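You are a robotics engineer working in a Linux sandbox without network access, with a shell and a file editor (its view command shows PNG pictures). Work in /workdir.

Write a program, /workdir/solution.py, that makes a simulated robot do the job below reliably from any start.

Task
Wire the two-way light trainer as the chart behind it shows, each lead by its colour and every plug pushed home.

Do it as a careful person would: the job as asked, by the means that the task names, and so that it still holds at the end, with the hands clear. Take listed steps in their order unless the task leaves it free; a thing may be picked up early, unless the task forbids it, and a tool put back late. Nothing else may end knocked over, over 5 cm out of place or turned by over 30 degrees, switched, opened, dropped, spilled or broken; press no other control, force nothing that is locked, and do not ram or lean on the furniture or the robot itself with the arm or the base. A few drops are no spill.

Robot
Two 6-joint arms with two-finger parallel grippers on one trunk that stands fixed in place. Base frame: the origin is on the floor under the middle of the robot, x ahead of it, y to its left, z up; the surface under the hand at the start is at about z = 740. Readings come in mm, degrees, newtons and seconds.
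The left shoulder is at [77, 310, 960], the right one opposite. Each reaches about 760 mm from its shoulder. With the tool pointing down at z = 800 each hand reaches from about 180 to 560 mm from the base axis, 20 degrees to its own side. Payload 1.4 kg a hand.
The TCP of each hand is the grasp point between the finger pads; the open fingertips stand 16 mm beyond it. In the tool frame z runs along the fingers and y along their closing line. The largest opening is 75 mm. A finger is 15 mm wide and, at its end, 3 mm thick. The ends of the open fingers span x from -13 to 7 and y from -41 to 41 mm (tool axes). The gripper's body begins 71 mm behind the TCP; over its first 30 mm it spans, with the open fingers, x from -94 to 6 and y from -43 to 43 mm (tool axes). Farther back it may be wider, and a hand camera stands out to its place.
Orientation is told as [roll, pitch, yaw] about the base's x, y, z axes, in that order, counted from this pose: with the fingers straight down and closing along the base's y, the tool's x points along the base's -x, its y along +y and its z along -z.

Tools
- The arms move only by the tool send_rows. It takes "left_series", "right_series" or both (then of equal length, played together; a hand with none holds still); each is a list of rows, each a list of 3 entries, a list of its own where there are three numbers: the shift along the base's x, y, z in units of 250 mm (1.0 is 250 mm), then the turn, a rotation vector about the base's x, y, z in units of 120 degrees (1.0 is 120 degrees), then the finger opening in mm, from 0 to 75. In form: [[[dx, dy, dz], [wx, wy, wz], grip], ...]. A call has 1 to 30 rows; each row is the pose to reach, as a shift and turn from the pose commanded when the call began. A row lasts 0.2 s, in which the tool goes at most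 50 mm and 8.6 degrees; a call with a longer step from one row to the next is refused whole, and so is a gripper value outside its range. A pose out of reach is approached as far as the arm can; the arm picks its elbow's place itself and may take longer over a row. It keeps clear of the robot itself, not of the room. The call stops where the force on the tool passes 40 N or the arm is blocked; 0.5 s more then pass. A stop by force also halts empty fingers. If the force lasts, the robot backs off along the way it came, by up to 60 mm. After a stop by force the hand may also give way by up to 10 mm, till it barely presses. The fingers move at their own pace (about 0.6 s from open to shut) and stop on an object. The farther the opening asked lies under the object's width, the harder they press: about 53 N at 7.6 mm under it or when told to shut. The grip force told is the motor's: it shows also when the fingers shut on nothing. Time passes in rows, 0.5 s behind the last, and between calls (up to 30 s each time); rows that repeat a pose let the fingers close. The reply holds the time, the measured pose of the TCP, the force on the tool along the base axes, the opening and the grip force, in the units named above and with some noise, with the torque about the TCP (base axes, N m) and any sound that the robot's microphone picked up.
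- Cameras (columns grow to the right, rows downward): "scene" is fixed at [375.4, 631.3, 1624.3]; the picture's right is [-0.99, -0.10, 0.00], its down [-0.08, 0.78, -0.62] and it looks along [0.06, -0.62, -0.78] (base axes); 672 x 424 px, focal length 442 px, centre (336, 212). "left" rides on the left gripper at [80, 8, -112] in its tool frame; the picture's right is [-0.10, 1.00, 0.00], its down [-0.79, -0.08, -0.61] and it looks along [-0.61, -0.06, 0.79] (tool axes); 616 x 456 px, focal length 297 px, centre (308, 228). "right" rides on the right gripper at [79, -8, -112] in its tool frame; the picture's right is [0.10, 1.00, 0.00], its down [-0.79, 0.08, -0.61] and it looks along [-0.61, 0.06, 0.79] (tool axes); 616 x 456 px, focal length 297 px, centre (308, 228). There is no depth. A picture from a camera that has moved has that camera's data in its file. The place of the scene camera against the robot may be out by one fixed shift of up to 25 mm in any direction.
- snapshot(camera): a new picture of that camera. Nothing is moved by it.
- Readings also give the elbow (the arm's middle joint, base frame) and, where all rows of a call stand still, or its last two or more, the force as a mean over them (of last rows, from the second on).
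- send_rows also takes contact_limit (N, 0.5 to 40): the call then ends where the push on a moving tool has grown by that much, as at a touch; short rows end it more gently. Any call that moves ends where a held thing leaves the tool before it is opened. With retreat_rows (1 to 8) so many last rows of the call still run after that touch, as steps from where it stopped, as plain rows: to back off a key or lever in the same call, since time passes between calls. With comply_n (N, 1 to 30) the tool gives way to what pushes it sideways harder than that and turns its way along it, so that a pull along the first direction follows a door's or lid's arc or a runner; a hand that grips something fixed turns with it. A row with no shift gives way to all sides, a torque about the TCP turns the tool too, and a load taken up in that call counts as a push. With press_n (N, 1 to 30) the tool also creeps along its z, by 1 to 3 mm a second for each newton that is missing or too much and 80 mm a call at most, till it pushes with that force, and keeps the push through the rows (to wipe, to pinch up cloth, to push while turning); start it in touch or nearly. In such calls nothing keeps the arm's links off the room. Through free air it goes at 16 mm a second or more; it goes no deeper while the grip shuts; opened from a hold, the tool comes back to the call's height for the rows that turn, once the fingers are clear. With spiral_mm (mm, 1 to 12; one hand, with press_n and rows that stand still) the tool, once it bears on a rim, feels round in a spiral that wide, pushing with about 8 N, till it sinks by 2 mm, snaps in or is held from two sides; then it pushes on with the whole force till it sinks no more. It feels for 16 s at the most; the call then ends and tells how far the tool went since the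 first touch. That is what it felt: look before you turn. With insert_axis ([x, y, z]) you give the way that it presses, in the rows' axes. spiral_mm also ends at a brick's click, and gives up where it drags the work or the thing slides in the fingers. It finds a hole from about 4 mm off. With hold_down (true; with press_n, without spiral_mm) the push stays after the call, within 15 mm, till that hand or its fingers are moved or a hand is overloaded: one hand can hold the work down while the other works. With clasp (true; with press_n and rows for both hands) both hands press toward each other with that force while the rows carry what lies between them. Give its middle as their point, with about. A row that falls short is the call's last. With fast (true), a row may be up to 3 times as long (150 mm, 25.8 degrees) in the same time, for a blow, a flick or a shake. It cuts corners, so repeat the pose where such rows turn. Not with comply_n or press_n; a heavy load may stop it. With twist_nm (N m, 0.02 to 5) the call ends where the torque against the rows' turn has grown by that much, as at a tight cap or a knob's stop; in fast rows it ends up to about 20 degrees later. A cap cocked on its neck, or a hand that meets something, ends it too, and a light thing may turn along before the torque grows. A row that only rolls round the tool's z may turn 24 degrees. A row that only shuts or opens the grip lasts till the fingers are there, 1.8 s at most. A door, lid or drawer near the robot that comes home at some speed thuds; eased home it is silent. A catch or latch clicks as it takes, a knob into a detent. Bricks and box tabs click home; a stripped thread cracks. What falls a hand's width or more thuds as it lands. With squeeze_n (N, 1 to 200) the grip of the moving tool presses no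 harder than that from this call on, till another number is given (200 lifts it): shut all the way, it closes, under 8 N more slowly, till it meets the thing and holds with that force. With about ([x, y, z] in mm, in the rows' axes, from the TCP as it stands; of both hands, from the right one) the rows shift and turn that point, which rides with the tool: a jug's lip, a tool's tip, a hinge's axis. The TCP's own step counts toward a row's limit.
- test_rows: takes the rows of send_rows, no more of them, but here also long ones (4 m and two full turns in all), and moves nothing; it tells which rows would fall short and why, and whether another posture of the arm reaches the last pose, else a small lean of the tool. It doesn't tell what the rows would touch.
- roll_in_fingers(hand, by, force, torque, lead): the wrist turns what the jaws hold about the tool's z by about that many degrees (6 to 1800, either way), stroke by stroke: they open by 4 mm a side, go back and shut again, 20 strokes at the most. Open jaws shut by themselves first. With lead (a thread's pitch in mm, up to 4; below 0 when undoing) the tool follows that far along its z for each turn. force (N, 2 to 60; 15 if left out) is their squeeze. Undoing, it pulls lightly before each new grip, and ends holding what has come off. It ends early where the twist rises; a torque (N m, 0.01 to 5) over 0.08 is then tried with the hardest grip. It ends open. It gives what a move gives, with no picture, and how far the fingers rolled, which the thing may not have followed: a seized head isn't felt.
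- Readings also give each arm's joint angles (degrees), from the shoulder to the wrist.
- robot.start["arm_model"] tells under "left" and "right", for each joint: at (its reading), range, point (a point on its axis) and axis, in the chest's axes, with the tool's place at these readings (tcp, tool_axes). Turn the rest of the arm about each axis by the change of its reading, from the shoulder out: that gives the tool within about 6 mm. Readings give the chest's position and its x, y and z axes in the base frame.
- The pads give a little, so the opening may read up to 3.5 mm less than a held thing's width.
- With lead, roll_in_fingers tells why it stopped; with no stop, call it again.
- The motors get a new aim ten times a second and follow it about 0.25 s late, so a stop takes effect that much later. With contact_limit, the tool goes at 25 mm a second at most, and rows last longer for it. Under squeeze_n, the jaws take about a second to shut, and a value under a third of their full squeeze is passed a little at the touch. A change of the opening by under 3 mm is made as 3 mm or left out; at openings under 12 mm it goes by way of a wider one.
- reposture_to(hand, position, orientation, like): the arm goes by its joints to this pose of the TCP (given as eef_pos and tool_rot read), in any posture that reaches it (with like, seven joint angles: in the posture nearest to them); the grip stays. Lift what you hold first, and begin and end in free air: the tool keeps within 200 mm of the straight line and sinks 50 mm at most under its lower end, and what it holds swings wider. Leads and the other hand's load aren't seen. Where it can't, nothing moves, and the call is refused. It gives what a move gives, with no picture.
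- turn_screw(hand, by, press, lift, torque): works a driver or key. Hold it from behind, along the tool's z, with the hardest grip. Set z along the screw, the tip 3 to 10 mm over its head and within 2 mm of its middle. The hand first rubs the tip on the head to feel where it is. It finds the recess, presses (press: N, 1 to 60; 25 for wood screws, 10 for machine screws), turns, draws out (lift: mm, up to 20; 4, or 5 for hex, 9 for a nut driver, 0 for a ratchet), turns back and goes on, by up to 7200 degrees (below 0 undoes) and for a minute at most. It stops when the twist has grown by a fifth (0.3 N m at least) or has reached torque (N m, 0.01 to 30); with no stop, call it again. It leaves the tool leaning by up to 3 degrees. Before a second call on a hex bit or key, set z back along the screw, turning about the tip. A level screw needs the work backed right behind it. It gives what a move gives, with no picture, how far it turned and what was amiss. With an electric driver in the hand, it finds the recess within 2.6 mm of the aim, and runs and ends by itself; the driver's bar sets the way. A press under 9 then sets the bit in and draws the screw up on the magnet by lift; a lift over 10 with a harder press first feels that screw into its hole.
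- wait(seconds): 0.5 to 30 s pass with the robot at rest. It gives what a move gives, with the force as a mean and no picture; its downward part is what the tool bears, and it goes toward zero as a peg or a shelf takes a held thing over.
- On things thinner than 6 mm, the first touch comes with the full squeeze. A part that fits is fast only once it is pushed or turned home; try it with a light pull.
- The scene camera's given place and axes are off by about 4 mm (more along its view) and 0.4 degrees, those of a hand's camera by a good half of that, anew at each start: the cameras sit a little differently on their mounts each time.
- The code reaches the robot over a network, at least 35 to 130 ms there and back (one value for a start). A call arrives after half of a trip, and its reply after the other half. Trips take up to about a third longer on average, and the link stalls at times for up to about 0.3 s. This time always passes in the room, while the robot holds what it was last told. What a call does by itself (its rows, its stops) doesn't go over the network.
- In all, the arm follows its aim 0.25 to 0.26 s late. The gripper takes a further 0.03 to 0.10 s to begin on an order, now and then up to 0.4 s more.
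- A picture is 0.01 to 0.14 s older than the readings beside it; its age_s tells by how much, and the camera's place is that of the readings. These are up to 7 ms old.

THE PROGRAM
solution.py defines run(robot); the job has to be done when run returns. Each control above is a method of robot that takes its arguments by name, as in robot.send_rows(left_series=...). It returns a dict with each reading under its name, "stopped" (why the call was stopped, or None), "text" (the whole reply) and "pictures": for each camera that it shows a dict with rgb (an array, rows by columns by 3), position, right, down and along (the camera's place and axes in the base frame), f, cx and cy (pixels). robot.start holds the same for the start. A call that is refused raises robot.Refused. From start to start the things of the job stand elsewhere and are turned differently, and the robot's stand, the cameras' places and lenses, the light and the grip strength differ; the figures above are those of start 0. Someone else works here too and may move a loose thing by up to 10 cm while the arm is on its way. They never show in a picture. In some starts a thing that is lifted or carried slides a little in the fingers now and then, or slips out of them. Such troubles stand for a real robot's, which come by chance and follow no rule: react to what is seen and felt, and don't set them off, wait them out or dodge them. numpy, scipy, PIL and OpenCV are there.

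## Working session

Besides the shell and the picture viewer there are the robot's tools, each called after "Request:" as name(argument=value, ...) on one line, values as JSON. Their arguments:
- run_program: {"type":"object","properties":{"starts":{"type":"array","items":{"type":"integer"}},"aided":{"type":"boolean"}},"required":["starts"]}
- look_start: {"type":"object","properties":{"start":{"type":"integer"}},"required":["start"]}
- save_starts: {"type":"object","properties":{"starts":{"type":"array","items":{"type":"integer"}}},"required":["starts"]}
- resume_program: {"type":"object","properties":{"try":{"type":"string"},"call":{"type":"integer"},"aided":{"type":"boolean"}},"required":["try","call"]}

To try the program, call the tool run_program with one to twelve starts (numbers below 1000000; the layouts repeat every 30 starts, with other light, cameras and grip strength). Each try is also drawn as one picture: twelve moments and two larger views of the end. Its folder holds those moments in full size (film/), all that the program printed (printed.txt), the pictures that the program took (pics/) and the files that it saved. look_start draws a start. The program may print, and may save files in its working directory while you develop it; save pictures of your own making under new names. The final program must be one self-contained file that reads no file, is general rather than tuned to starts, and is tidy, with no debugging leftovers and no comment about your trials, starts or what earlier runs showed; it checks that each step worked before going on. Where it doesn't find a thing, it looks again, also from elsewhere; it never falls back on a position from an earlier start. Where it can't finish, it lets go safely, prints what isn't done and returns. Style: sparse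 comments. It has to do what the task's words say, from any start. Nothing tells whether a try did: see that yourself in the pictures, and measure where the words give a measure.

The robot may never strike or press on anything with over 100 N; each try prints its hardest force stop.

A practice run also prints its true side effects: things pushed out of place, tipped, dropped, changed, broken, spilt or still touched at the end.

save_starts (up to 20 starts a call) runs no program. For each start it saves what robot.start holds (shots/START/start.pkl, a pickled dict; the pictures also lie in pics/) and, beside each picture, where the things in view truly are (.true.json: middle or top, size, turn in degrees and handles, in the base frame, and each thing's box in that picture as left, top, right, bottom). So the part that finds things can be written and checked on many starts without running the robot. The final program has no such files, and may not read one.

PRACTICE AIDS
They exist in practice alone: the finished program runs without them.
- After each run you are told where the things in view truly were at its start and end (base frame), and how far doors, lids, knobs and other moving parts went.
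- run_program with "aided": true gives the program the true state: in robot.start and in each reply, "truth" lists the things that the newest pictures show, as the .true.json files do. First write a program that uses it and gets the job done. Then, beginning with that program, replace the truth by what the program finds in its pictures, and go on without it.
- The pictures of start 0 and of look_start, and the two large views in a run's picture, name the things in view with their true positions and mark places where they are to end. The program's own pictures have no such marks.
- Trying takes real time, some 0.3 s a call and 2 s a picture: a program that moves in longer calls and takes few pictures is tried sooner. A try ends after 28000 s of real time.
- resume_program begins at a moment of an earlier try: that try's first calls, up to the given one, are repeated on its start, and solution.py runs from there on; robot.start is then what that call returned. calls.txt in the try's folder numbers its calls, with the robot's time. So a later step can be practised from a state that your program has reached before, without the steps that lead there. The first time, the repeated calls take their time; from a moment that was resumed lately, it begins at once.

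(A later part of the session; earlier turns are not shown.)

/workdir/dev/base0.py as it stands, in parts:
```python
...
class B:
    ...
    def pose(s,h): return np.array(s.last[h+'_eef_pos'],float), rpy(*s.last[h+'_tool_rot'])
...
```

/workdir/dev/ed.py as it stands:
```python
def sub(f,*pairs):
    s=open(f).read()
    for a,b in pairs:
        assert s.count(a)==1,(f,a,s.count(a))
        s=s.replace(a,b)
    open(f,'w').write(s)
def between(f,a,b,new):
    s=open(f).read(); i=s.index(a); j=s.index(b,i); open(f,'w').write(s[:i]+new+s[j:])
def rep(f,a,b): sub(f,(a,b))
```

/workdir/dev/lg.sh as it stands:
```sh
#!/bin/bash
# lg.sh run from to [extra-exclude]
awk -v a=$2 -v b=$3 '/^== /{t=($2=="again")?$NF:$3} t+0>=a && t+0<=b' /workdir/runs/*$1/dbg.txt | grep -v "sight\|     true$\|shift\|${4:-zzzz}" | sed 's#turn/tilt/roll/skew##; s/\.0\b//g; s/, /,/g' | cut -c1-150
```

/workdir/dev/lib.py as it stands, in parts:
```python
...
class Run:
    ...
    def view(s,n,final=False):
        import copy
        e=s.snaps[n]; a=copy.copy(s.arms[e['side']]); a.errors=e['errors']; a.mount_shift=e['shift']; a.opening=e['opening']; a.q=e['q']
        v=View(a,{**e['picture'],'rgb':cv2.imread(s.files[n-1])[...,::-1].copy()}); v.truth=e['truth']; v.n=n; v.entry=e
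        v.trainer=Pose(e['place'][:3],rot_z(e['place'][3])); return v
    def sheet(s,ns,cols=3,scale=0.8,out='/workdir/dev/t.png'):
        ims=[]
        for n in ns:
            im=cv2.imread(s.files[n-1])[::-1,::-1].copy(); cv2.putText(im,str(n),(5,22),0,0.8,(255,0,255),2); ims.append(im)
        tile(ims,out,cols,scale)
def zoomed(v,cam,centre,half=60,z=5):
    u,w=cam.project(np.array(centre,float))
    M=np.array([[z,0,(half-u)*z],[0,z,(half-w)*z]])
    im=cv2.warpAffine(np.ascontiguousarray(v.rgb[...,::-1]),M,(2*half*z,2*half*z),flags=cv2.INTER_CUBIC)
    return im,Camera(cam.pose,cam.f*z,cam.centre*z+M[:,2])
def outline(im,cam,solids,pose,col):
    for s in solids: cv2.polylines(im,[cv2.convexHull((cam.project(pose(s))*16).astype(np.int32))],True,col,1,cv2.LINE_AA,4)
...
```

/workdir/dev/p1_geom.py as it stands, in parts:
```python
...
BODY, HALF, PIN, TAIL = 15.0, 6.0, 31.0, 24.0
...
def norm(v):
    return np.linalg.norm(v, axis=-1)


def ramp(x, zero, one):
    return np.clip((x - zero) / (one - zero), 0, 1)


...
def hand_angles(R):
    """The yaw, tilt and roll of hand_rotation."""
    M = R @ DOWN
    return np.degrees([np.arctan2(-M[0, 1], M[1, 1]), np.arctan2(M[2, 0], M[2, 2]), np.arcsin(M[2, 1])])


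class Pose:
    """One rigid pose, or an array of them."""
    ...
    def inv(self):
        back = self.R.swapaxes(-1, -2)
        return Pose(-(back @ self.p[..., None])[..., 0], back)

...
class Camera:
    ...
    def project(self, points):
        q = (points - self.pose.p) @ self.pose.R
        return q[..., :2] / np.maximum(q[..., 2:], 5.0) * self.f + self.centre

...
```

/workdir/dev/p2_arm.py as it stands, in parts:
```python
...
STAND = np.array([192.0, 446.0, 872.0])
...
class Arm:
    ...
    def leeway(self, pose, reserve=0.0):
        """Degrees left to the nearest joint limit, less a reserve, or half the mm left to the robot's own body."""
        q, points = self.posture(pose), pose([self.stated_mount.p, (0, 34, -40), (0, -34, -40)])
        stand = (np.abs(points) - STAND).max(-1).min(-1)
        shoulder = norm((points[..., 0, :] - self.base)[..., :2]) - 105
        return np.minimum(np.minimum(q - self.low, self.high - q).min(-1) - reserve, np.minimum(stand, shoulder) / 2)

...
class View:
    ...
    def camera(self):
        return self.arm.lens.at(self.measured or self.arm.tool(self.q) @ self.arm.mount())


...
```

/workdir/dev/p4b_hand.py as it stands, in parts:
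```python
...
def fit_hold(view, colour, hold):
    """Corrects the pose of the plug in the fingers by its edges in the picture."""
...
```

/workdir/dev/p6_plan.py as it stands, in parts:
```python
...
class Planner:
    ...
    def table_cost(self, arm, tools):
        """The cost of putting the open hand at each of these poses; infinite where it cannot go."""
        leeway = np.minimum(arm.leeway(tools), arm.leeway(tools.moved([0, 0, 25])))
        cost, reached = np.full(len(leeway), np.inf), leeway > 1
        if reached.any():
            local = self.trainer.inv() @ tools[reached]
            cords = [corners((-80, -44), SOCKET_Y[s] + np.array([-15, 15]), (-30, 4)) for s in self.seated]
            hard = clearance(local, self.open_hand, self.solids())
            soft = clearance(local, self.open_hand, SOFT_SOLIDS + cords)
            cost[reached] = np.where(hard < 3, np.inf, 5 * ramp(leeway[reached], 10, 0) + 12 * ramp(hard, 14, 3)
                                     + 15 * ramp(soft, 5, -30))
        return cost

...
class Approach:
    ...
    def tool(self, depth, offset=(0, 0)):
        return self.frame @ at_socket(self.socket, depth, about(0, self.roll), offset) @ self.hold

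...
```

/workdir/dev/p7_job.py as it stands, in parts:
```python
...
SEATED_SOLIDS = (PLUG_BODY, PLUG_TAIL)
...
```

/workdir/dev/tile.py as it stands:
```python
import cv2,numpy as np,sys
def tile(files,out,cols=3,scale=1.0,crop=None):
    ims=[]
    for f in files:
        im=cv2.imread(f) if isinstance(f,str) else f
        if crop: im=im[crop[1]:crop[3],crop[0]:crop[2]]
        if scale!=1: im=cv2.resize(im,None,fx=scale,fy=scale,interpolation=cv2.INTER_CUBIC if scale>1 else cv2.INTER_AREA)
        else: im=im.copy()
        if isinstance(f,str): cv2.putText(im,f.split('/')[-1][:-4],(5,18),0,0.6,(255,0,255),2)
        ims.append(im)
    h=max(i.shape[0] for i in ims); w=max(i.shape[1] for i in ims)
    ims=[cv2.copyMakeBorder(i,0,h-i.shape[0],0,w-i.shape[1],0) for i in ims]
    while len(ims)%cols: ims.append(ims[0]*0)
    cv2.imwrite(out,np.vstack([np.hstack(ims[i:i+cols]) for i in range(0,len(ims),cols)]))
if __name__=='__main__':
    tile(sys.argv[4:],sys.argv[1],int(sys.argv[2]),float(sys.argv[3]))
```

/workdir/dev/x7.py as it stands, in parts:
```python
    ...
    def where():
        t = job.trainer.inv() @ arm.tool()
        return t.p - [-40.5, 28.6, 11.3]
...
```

```bash
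cd /workdir/dev && ./lg.sh 034_start36 0 1000 "sight\|crept\|push\|eased\|snap\|green true\|met\|tried\|seen" | cut -c1-150 | head -50; ./lg.sh 032_start107 1490 1625 "sight\|crept\|push\|eased\|snap\|met\|tried\|seen" | cut -c1-150 | head -30;  awk '$2>1593 && $2<1599' ../runs/032_start107/calls.txt
```

```text
== green 215.6 [10,11]
  scan 1 green
  scan 2 green
 tug 163 right [-141,-229.9] [-100.5,-259.3] [-563,-71.8] 157.9
== again 11 right 0 26 0 14.3 23.7 231.4
   pull 8 [11.8,-0.3,-0.4] F [7.4,0.2,0.2] None
   pull 10.6 [10.3,-0.5,-0.8] F [10,0.3,-0.3] None
  !! 251.9 None pop
   pull 13.2 [-88.4,-1.8,-31.6] F [-0.7,0.6,0.6] pop
  landing 8.8 [-78,4.4] 76.1
   film [-158.9,-229.5,266.1] ('gre',[-138,-226,255],0) ('gre',[-191,-236,-314],-175)
   film [-148.9,-228,461.2] ('gre',[-126,-221,463],12) ('gre',[-177,-234,-132],-162)
   film [-194.9,-228.2,656.3] ('gre',[-183,-222,674],12) ('gre',[-187,-240,62],-163)
   film [-69,36.3,661] ('gre',[-66,49,682],38) ('gre',[-58,50,69],-137)
   film [-87,-53.5,511.5] ('gre',[-83,-39,532],58) ('gre',[-63,17,-28],-99)
   film [-94.4,-228.5,84.7] ('gre',[-73,-226,74],0) ('gre',[-52,9,-33],-134)
   hold [-1.5,-0.6,0.5] 105
== green 315.8 [10,11]
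  scan 10 green 0.68/0.00@[-62,1,45]
 plan green 0 right 3.4 0.4 0 [-62.1,0.7] 44.9  0 34 0 0 True
  scan 11 green 0.70/0.00@[-61,-2,45] true [-48,14,-136]
  touch [-0.2,-0.5,-2.7] gap -2.8 F [-3.8,-3.6,7.6]
  scan 12 green 0.71/0.00@[-59,0,45] true [-48,14,-136]
  touch [-0.6,0.1,-1.3] gap -1.4 F [-3.7,-4,8.5]
  grip 10.9
  lifted 13 10.9 stray [0,0]
   hold [-1.6,-0.6,-0] 106
   hold [-0.7,0.2,-0.3] 93
== orange 1497.7 [0,1,2,3,4,5,6,7,10,11]
  scan 164 orange 0.82/0.00@[-73,-229,-54] 0.64/0.65@[-27,-142,-61] true [-20,-139,-103] [-68,-228,-30]
 plan orange 8 right 41.5 27.9 0 [-72.9,-229] -54.2  0 16 8 -20 True
  scan 165 orange 0.82/0.45@[-72,-230,-54] true [-20,-139,-103] [-68,-228,-30]
    relieved [-0.4,0,8.6] 0.7
  touch [-4.8,-3.4,1.4] gap 0.8 F [-0.4,0,8.6]
  grip 11.1
  lifted 166 11.1 stray [0,0]
   hold [-0.9,0,0] 112
  landing 30.7 [-118,-243] -83.5
   hold [-0.3,0.1,0.3] 111
== again 8 right -20.7 30 -12 9 25.9 1572.2
  !! lag [0.1,-1.1,-1,3.2,-0.1,0.3] q [-24.6,-1.6,139.4,12.1,111.2,13.6] F [-0.8,0.8,-1.4]
== orange 1596 [0,1,2,3,4,5,6,7,8,10,11]
  scan 170 orange 0.82/0.00@[-135,-215,-48] true [-115,-224,138]
 plan orange 9 right 36.6 23 0 [-134.6,-214.9] -48.1  0 16 -16 -20 True
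  scan 171 orange true [-115,-224,138]
  SETBACK the lead is not where it was
== orange 1604.6 [0,1,2,3,4,5,6,7,8,10,11]
  scan 172 orange 0.80/0.00@[-133,-217,-49] true [-115,-224,138]
 plan orange 9 right 56.4 42.8 0 [-133.1,-216.6] -48.6  0 16 -16 -20 True
 tug 500
  scan 173 orange true [-115,-224,138]
  SETBACK the lead is not where it was
  gap 0 0.1
  gap 1 0.3
  gap 2 -0
  gap 3 -0
  gap 4 0.3
  gap 5 -0.2
1089 1593.4 s send_rows
1090 1594.4 s send_rows
1091 1596.0 s send_rows
1092 1598.4 s send_rows
1093 1598.5 s snapshot
```

```bash
cd /workdir/dev && python3 -c "
from lib import *; r=Run('032_start107'); r.sheet([170,171],2,0.8); v=r.view(171); print(v.camera.pose.p, v.arm.tool().p)"; ./lg.sh 032_start107 1125 1490 "sight\|crept\|snap\|scan\|hold\|grip\|touch\|relieved\|met" | cut -c1-130 | head -64
```

```text
[ 193.5 -377.1  873.2] [ 138.9 -470.2  789. ]
== orange 1129.4 [0,1,2,3,4,5,6,7,10,11]
 plan orange 8 right 22.5 9 0 [-32.7,-316.5] 83.3  0 16 0 -10 True
  lifted 129 11.1 stray [0,0]
  landing 30.7 [-110,-239] -79.9
  seen [-17.9,0.4,-1.4] [([-35.5,3.7,-1.2],0,91)]
   tried [10.7,0.2,0.4] F [-12,0.6,2.6]
   tried [-1.2,-0.8,-3.8] F [-9.3,0.8,-0.6]
   tried [3.9,0,3.7] F [-14.6,0.1,5.5]
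   tried [-1.4,-0.7,-5.1] F [-9.7,0.5,1.2]
  seen [-19.6,-1.7,-5.2] [([-31.3,2.3,-7.3],0,90)]
   tried [0.2,-0.6,1.2] F [-10.7,-0,4.3]
   tried [10.4,-1.1,0.5] F [-12.7,0.3,2.7]
   push 17 [11.9,-0.7,1.1] F [-20.5,-0.2,2.5] 0.3 False
   push 22 [13.1,-0.3,1.4] F [-24.8,-1.3,4.4] 0.5 False
   push 23.1 [13.3,-0.2,1.6] F [-24.7,0.3,3.8] 0.5 False
   eased [7,-0.1,-0.2] F [0.9,0.5,-3.6]
  setback with plug: the plug has not gone in
  rest 34.2 [-92,-126,-80]
  SETBACK the plug has not gone in
== orange 1264.3 [0,1,2,3,4,5,6,7,10,11]
 plan orange 8 right 18.7 5.2 8.600000381469727 [-91.9,-127.1] -77.3  0 16 0 0 True
  SETBACK the lead is not where it was
== orange 1278.4 [0,1,2,3,4,5,6,7,10,11]
 plan orange 8 right 34.1 20.6 8.300000190734863 [-92,-127.8] -77.3  0 16 -8 -10 True
  lifted 145 11.3 stray [0,22]
  landing 32.3 [-110,-247] -81.1
  !! caught [0.1,-2.8,-2.9,4.5,3.1,-1.3] F [3.9,-1.1,-13.1]
  setback with plug: a lead is caught
  rest 30 [-56,-108,80]
  !! caught [0.2,-2.2,-2.1,2.9,-3.9,-0.5] F [1.5,-2.6,-12.3]
  SETBACK a lead is caught
== orange 1317.3 [0,1,2,3,4,5,6,7,10,11]
 plan orange 8 right 29.9 16.4 0 [-75.4,-132.1] 17.1  0 16 0 30 True
  lifted 150 11.1 stray [0,0]
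  rest 25.1 [-68,-288,0]
  landing 44.6 [-78,-112] 76.1
== orange 1377.5 [0,1,2,3,4,5,6,7,10,11]
 plan orange 8 right 21.9 8.4 0 [-75,-276.2] -70.3  0 16 0 -10 True
  lifted 155 11.3 stray [0,0]
  landing 30.7 [-118,-243] -83.5
  seen [-18.1,1.9,1.2] [([-34.6,5.9,1.9],103,92)]
   tried [11.5,0.4,-0.1] F [-12.7,-0.7,2]
   push 17 [13,1,0.6] F [-19.7,0.9,2] 0.3 False
   push 22 [14.3,1.4,1.1] F [-25,-0.3,2.6] 0.5 False
   push 22.6 [0,0.7,-1.5] F [-0.5,0.2,0.6] 0.5 False
   eased [6.2,1.3,-0.7] F [-2.1,-0.5,3.7]
  setback with plug: the plug has not gone in
  rest 25.4 [-80,-126,-80]
  !! lag [-1.8,-1.7,3.3,-1.6,-2.7,-2] q [-35.2,12.5,141.2,24.8,110.8,91.4] F [0.3,-0.2,0.6]
  !! lag [-1.7,-2,3.5,-1.2,-2.8,-1.8] q [-37.3,10.6,143.7,23.3,107.9,88.8] F [-1.1,-0.1,-0.3]
  !! lag [-1.6,-3.5,2.6,-0.4,-2.6,-1.6] q [-33.6,6.8,134.2,41.7,112.8,92.2] F [0.4,0.1,-0.8]
  SETBACK the plug has not gone in
== orange 1461.7 [0,1,2,3,4,5,6,7,10,11]
 plan orange 8 right 26 12.4 0 [-68.9,-121.5] -78.4  0 16 0 0 True
  lifted 161 11.1 stray [0,0]
  landing 30.6 [-118,-244.4] -83.9
  !! caught [-0.5,-4.2,-3.6,3,-1.5,-3.4] F [0.4,-6.7,-23.1]
  setback with plug: a lead is caught
  rest 35.1 [-56,-108,60]
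  !! caught [1.1,-1.7,0.2,0.5,-6.6,-0.9] F [-1.2,-5.5,-6.7]
  SETBACK a lead is caught
```

View /workdir/dev/t.png

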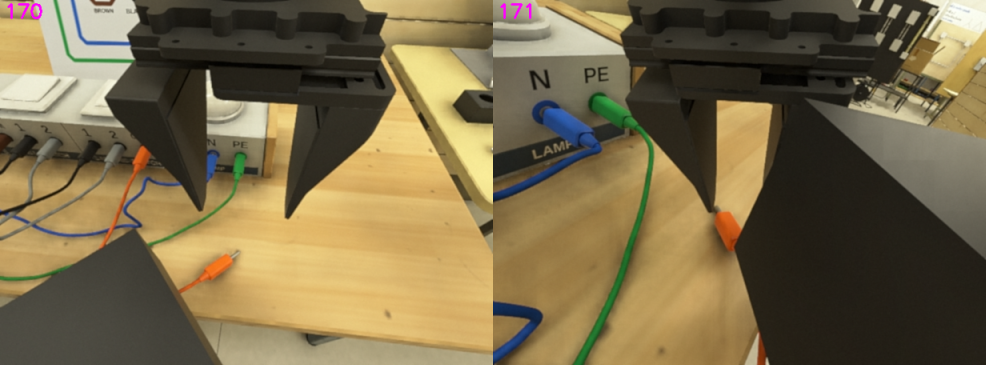

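```bash
cd /workdir/dev && python3 - <<'EOF'
from ed import rep, between
rep('p6_plan.py','''            cost[reached] = np.where(hard < 3, np.inf, 5 * ramp(leeway[reached], 10, 0) + 12 * ramp(hard, 14, 3)
                                     + 15 * ramp(soft, 5, -30))
''','''            sight = tools[reached](np.linspace(arm.stated_mount.p - [0, 0, 26], [25, 0, 16], 12))
            hidden = (np.abs(sight) < STAND - [30, 15, 25]).all(-1).any(-1)
            cost[reached] = np.where(hard < 3, np.inf, 5 * ramp(leeway[reached], 10, 0) + 12 * ramp(hard, 14, 3)
                                     + 15 * ramp(soft, 5, -30) + 30 * hidden)
''')
EOF
for a in "44 890 1040" "58 925 1050" "89 732 860" "44 328 450"; do set -- $a; ./lg.sh 032_start$1 $2 $3 | grep "plan\|seen\|met\|tried\|hold" | sed 's/ F \[\([-0-9.]*\),.*/ F\1/' | awk '/met/{printf "%s",$0; next} {print}' | sed 's/  */ /g' | cut -c1-110; done
```

```text
 plan brown 3 left 14.3 14.3 0 [96.9,380.2] -108.6 0 25 8 20 True
 hold [-0.8,-0.1,-1.2] 67
 hold [0.4,0.3,-0.7] 69
 seen [-14.4,-0,5.6] [([-36.9,-10.1,3.8],-1,101)]
 met (0,0.8) [5,0.1,-2.7] F-2.9 tried [8.4,1.3,-2] F-11.5
 met (0,0.8) [0.7,0.6,0.1] F-3.3 tried [3.9,1.1,0.5] F-10.3
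 met (0,3.5) [0.7,0.6,-0.5] F-4.6 tried [3.7,1.4,0.8] F-11
 met (0,-2) [-2.4,1.2,-7.1] F-5.6 tried [0.1,2,-6.1] F-11
 hold [0.2,0.2,-0.8] 74
 seen [-18.1,5.6,-4.9] [([-35.9,-4,-9.2],-2,98)]
 met (0,0.8) [-1.4,0.6,-4.2] F-4.7 tried [0.9,1,-3.2] F-11
 met (0,0.8) [4,2.4,-1.9] F-5.4 tried [8.1,3.4,-0.2] F-9.2
 met (0,6) [1.1,0.3,2.8] F-3.4 tried [3.6,1,1.9] F-12.9
 met (-2.5,1) [1.2,-2,-1.6] F-6.2 tried [3.6,-0.8,-0.7] F-11.9
 met (2.5,1) [4.1,2.8,-1.4] F-4.6 tried [8,3.5,-0.6] F-10.8
 met (0,-4.5) [1.5,0.4,-8.5] F-3.9 tried [3.7,1,-7.8] F-9.3
 plan green 11 right 0.4 0.4 0 [-118.7,-206.3] -51 0 34 0 0 True
 hold [-10,7.8,21.3] 112
 hold [-0.4,-0.1,-1] 100
 seen [-18,0.5,1.9] []
 met (0,0.8) [2.1,-1.8,-3.7] F-8.2 tried [5.2,-2.1,-2.8] F-13.8
 met (0,0.8) [1.1,-1.6,-2.8] F-9.2 tried [3.5,-2,-1.7] F-13.4
 met (0,3.5) [1.7,-1.8,-2.9] F-9.8 tried [3.9,-2,-1.8] F-16.6
 met (0,-2) [1,-1.7,-3.2] F-15.7 tried [3.3,-2.1,-2] F-17.7
 hold [-0.5,-0.9,0] 102
 seen [-18.7,-0.1,-6.9] []
 met (0,0.8) [0.5,-2,-3.8] F-11.2 tried [2.9,-2.1,-2.7] F-14.8
 met (0,0.8) [1.3,-1.5,-4.2] F-10.9 tried [3.2,-2,-3] F-11.9
 met (0,6) [-0.5,-1.9,-3.8] F-5.7 tried [3.5,-1.9,-2.9] F-10.9
 met (-2.5,1) [0.5,-2.1,-4.1] F-9 tried [3.1,-1.9,-3] F-13.8
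 met (2.5,1) [-8.7,1,-15] F-9.1 tried [-7.7,0.6,-13] F-7.8
 met (0,-4.5) [-7.4,-1.3,-9.8] F-21.6 tried [-6.3,-1.8,-7.9] F-15.6
```

```bash
cd /workdir/dev && cat p4b_hand.py | sed -n 1,45p; cat > t_ins.py <<'EOF'
# t_ins.py run:t0:t1 ...  first insert view with fitted hold
from lib import *
ims=[]
for s in sys.argv[1:]:
    name,a,b=s.split(':'); r=Run(name)
    for n in [n for n,e in r.snaps.items() if e['by'] in('lift','insert') and float(a)<e['clock']<float(b)][:2]:
        v=r.view(n); e=v.entry; h0=Pose(*e['hold']); h=fit_hold(v,e['colour'],h0)
        im,cam=zoomed(v,v.in_hand,[5,0,5],half=55,z=3)
        outline(im,cam,SEATED_SOLIDS,h.inv(),(255,0,255))
        cv2.circle(im,tuple(cam.project(h.inv()([PIN,0,0])).astype(int)),3,(0,0,255),-1)
        im=im[::-1,::-1].copy()
        t=[x for x in v.truth if 'plug' in x['name'] and norm(np.array(x['centre'])-v.arm.tool(v.q).p)<35]
        pl=v.arm.tool(v.q)@h.inv()
        cv2.putText(im,f"{name[-3:]} {n} fit {np.degrees(np.arcsin(pl.R[2,0])):.0f} true {[x['tilt'] for x in t]} h{hand_angles(h.R)[1]:.0f}",(3,15),0,0.5,(255,255,255),2); ims.append(im)
tile(ims,'t.png',4,1.0)
EOF
python3 t_ins.py 032_start44:890:1040 032_start58:920:1050 032_start89:730:860 032_start44:327:450; ./lg.sh 032_start58 920 1050 | grep "plan\|seen\|met\|tried\|hold" | sed 's/ F \[\([-0-9.]*\),.*/ F\1/' | awk '/met/{printf "%s",$0; next} {print}' | sed 's/  */ /g' | cut -c1-110 | head -9
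```

```text
def plug_edges():
    """Points on the edges that show in the fingers, with their normals, weights and whether they are on the outline."""
    edges = [((14.4, y, 5.4), (0.5, 0, 0.87), 1.0, True) for y in (-4, -3.3, -2.6, 2.6, 3.3, 4)]
    edges += [((-14.2, y, 5.6), (0.5, 0, 0.87), 0.6, False) for y in (-3, -1, 1, 3)]
    for s in (1, -1):
        edges += [((-14.4, 4.2 * s, -5.3), (-0.5, 0.2 * s, -0.85), 0.7, True),
                  ((-14.5, 5.2 * s, -4.8), (-0.35, 0.7 * s, -0.6), 0.7, True),
                  ((-14.3, 5.9 * s, -3), (0, s, 0), 0.4, True), ((-23.5, 2.5 * s, 0), (0, s, 0), 0.3, False)]
    return map(np.array, zip(*edges))


def fit_hold(view, colour, hold):
    """Corrects the pose of the plug in the fingers by its edges in the picture."""
    features = colour_features(view.rgb, view.free)
    image = np.log(blur(view.rgb.astype(np.float32), 0.5) + 12)
    wood, own = colour_map(features, 'wood'), colour_map(features, colour)
    points, normals, weights, outline = plug_edges()
    changes = corners(np.arange(-10, 10.1, 1), np.arange(-4, 4.1, 1 / 3), np.arange(-12, 26.1, 2))
    pitch = changes[:, 2]
    doubt = 1.2 * np.log1p(norm(changes[:, :2] / [3.5, 1.6]) ** 2) + np.where(pitch < 0, 1, 0.5) * np.log1p((pitch / 3.5) ** 2)
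    # A plug that lay nose down was higher, and nearer than it seemed.
    slope = np.sin(np.radians(np.maximum(pitch, 0)))
    changes = changes + np.outer(np.maximum(BODY * slope, PIN * slope - 4), [-1.5, 1, 0])
    plugs = hold.inv() @ Pose(np.insert(changes[:, :2], 1, 0, 1), about(1, pitch))
    inner, outer = [view.in_hand.sample([image], plugs(points + d * normals))[0] for d in (-0.6, 0.6)]
    contrast = norm(inner - outer)
    score = contrast / (contrast + 0.2)
    deep, far = [view.in_hand.sample([wood, own], plugs(points + d * normals)) for d in (-1.5, 1.5)]
    score += outline * (-0.6 * deep[0] + (0.4 * (deep[1] - far[1]) if colour in ('green', 'blue', 'orange') else 0))
    total = score @ weights - doubt
    best = total.argmax()
    near = np.exp(4 * (total - total[best])) * (np.abs(changes - changes[best]) <= (4, 2, 4)).all(1)
    x, z, pitch = near @ changes / near.sum()
    dbg('   hold', np.array([x, z, pitch]), int(100 * score[best] @ weights / weights.sum()))  #DBG
    return (hold.inv() @ Pose([x, 0, z], about(1, pitch))).inv()


def cover(view, colour, hold):
    """The share of the held plug's top that shows a colour."""
    image = colour_map(colour_features(view.rgb, view.free), colour)
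    return view.in_hand.sample([image], hold.inv()(PLUG_TOP)[None])[0].mean()


 plan orange 9 right 0.4 0.4 0 [-133.7,-230.9] -81.8 0 34 0 0 True
 hold [-3.7,-1.1,2.3] 94
 hold [-0.2,0,-1.3] 86
 seen [-16.7,-0.8,1.3] [([-41.8,-4.4,-1.1],-92,110)]
 met (0,0.8) [2.9,-0.8,-5.2] F-3.8 tried [7.1,-1.7,-4.7] F-9.5
 met (0,0.8) [1.6,-1.1,-3.5] F-5 tried [3.7,-1.6,-2.4] F-11.3
 met (0,3.5) [0.5,-1,-2.9] F-3.1 tried [3.8,-1.6,-2.1] F-12.3
 met (0,-2) [1.8,-1.5,-3.5] F-7.7 tried [3.9,-1.6,-2.1] F-13.4
 hold [-3.9,-0.9,-1.3] 99
```

View /workdir/dev/t.png

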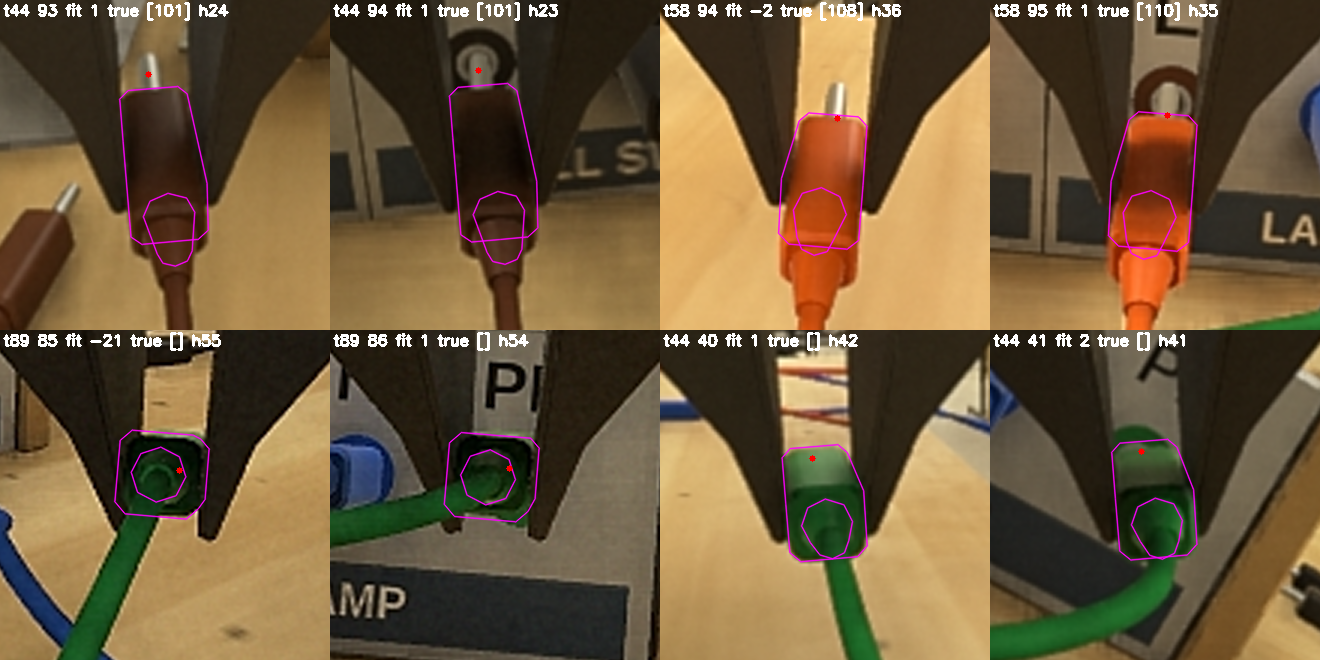

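```bash
cd /workdir/dev && ls && wc -l p[1-9]*_*.py && cat cfg.sh mk.sh
```

```text
a1.py
a2.py
a3.py
a4.py
a5.py
a6.py
a7.py
a8.py
a_fric.py
an1.py
an10.py
an11.py
an12.py
an13.py
an14.py
an15.py
an2.py
an3.py
an4.py
an5.py
an6.py
an7.py
an8.py
an9.py
base0.py
cfg.sh
depth.pkl
ed.py
face0.py
geo1.pkl
geo1.py
geo2.pkl
geo2.py
kin.py
lg.sh
lib.py
m0.png
m1.png
m2.png
m3.png
mk.sh
mont.py
old
p1_geom.py
p2_arm.py
p3_face.py
p4_plug.py
p4b_hand.py
p5_move.py
p6_plan.py
p7_job.py
pecks.pkl
res.sh
summ.py
t.png
t2.png
t_17.py
t_17b.py
t_all.py
t_body.py
t_body2.py
t_cal.py
t_crop.py
t_depth.py
t_depth2.py
t_dirt.py
t_ease.py
t_film.py
t_fold.py
t_gap.py
t_hand.py
t_hi.py
t_hist.py
t_ik.py
t_ins.py
t_lay.py
t_line.py
t_map.py
t_map2.py
t_miss.py
t_peck.py
t_peck2.py
t_pf.py
t_pf2.py
t_pf3.py
t_pinch.py
t_pitch.py
t_plan.py
t_plan2.py
t_plan3.py
t_plug.py
t_press.py
t_pv.py
t_py.py
t_reach.py
t_seat.py
t_shown.py
t_top.py
t_touch.py
t_tr.py
t_trace.py
t_x.py
t_yerr.py
t_zerr.py
tile.py
trainers.pkl
trainers2.pkl
truth.py
x1.py
x2.py
x3.py
x4.py
x5.py
x6.py
x7.py
x_body.py
x_creep.py
x_fric.py
x_res.py
xhead.py
zerr.pkl
   169 p1_geom.py
   203 p2_arm.py
   179 p3_face.py
   246 p4_plug.py
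    63 p4b_hand.py
   140 p5_move.py
   280 p6_plan.py
   679 p7_job.py
  1959 total
#!/bin/bash
# cfg.sh LIMIT ONLY FILM
cd /workdir/dev; sed -i "s/^LOG, LIMIT, ONLY, FILM = .*/LOG, LIMIT, ONLY, FILM = [], $1, $2, $3  #DBG/" p1_geom.py; ./mk.sh
#!/bin/bash
# usage: mk.sh parts... -> solution.py
cd /workdir/dev; cat p[1-9]*_*.py > ../solution.py; python3 -m py_compile ../solution.py && wc -l ../solution.py
```

```bash
cd /workdir/dev && cat p4b_hand.py
```

```text
def plug_edges():
    """Points on the edges that show in the fingers, with their normals, weights and whether they are on the outline."""
    edges = [((14.4, y, 5.4), (0.5, 0, 0.87), 1.0, True) for y in (-4, -3.3, -2.6, 2.6, 3.3, 4)]
    edges += [((-14.2, y, 5.6), (0.5, 0, 0.87), 0.6, False) for y in (-3, -1, 1, 3)]
    for s in (1, -1):
        edges += [((-14.4, 4.2 * s, -5.3), (-0.5, 0.2 * s, -0.85), 0.7, True),
                  ((-14.5, 5.2 * s, -4.8), (-0.35, 0.7 * s, -0.6), 0.7, True),
                  ((-14.3, 5.9 * s, -3), (0, s, 0), 0.4, True), ((-23.5, 2.5 * s, 0), (0, s, 0), 0.3, False)]
    return map(np.array, zip(*edges))


def fit_hold(view, colour, hold):
    """Corrects the pose of the plug in the fingers by its edges in the picture."""
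    features = colour_features(view.rgb, view.free)
    image = np.log(blur(view.rgb.astype(np.float32), 0.5) + 12)
    wood, own = colour_map(features, 'wood'), colour_map(features, colour)
    points, normals, weights, outline = plug_edges()
    changes = corners(np.arange(-10, 10.1, 1), np.arange(-4, 4.1, 1 / 3), np.arange(-12, 26.1, 2))
    pitch = changes[:, 2]
    doubt = 1.2 * np.log1p(norm(changes[:, :2] / [3.5, 1.6]) ** 2) + np.where(pitch < 0, 1, 0.5) * np.log1p((pitch / 3.5) ** 2)
    # A plug that lay nose down was higher, and nearer than it seemed.
    slope = np.sin(np.radians(np.maximum(pitch, 0)))
    changes = changes + np.outer(np.maximum(BODY * slope, PIN * slope - 4), [-1.5, 1, 0])
    plugs = hold.inv() @ Pose(np.insert(changes[:, :2], 1, 0, 1), about(1, pitch))
    inner, outer = [view.in_hand.sample([image], plugs(points + d * normals))[0] for d in (-0.6, 0.6)]
    contrast = norm(inner - outer)
    score = contrast / (contrast + 0.2)
    deep, far = [view.in_hand.sample([wood, own], plugs(points + d * normals)) for d in (-1.5, 1.5)]
    score += outline * (-0.6 * deep[0] + (0.4 * (deep[1] - far[1]) if colour in ('green', 'blue', 'orange') else 0))
    total = score @ weights - doubt
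    best = total.argmax()
    near = np.exp(4 * (total - total[best])) * (np.abs(changes - changes[best]) <= (4, 2, 4)).all(1)
    x, z, pitch = near @ changes / near.sum()
    dbg('   hold', np.array([x, z, pitch]), int(100 * score[best] @ weights / weights.sum()))  #DBG
    return (hold.inv() @ Pose([x, 0, z], about(1, pitch))).inv()


def cover(view, colour, hold):
    """The share of the held plug's top that shows a colour."""
    image = colour_map(colour_features(view.rgb, view.free), colour)
    return view.in_hand.sample([image], hold.inv()(PLUG_TOP)[None])[0].mean()


def shows(view, trainer, plug, colour):
    """Whether a plug is seen at a pose in the trainer frame."""
    image = colour_map(colour_features(view.rgb, view.free), colour)
    return view.camera.seen_from(trainer).sample([image], plug(PLUG_TOP)[None])[0].mean() > 0.7


def plug_gap(view, trainer, home, colour):
    """How far a plug stands out from its place in a socket; one that does not show counts as far out."""
    if not shows(view, trainer, home, colour):
        return 4.0
    camera = view.camera.seen_from(trainer)
    image = np.log(blur(view.rgb.astype(np.float32), 0.5) + 12)
    points, normals, _, outline = plug_edges()
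    points = points + np.outer(np.where(outline, 2.0, 0.5), [1, 0, 0])
    gaps = np.arange(-0.6, 8, 0.1)
    inner, outer = [camera.sample([image], home.moved(np.outer(gaps, [-1, 0, 0]))(points + d * normals))[0] for d in (-0.6, 0.6)]
    contrast = norm(inner - outer)
    return gaps[(contrast / (contrast + 0.3))[:, normals[:, 0] != 0].sum(1).argmax()]
```

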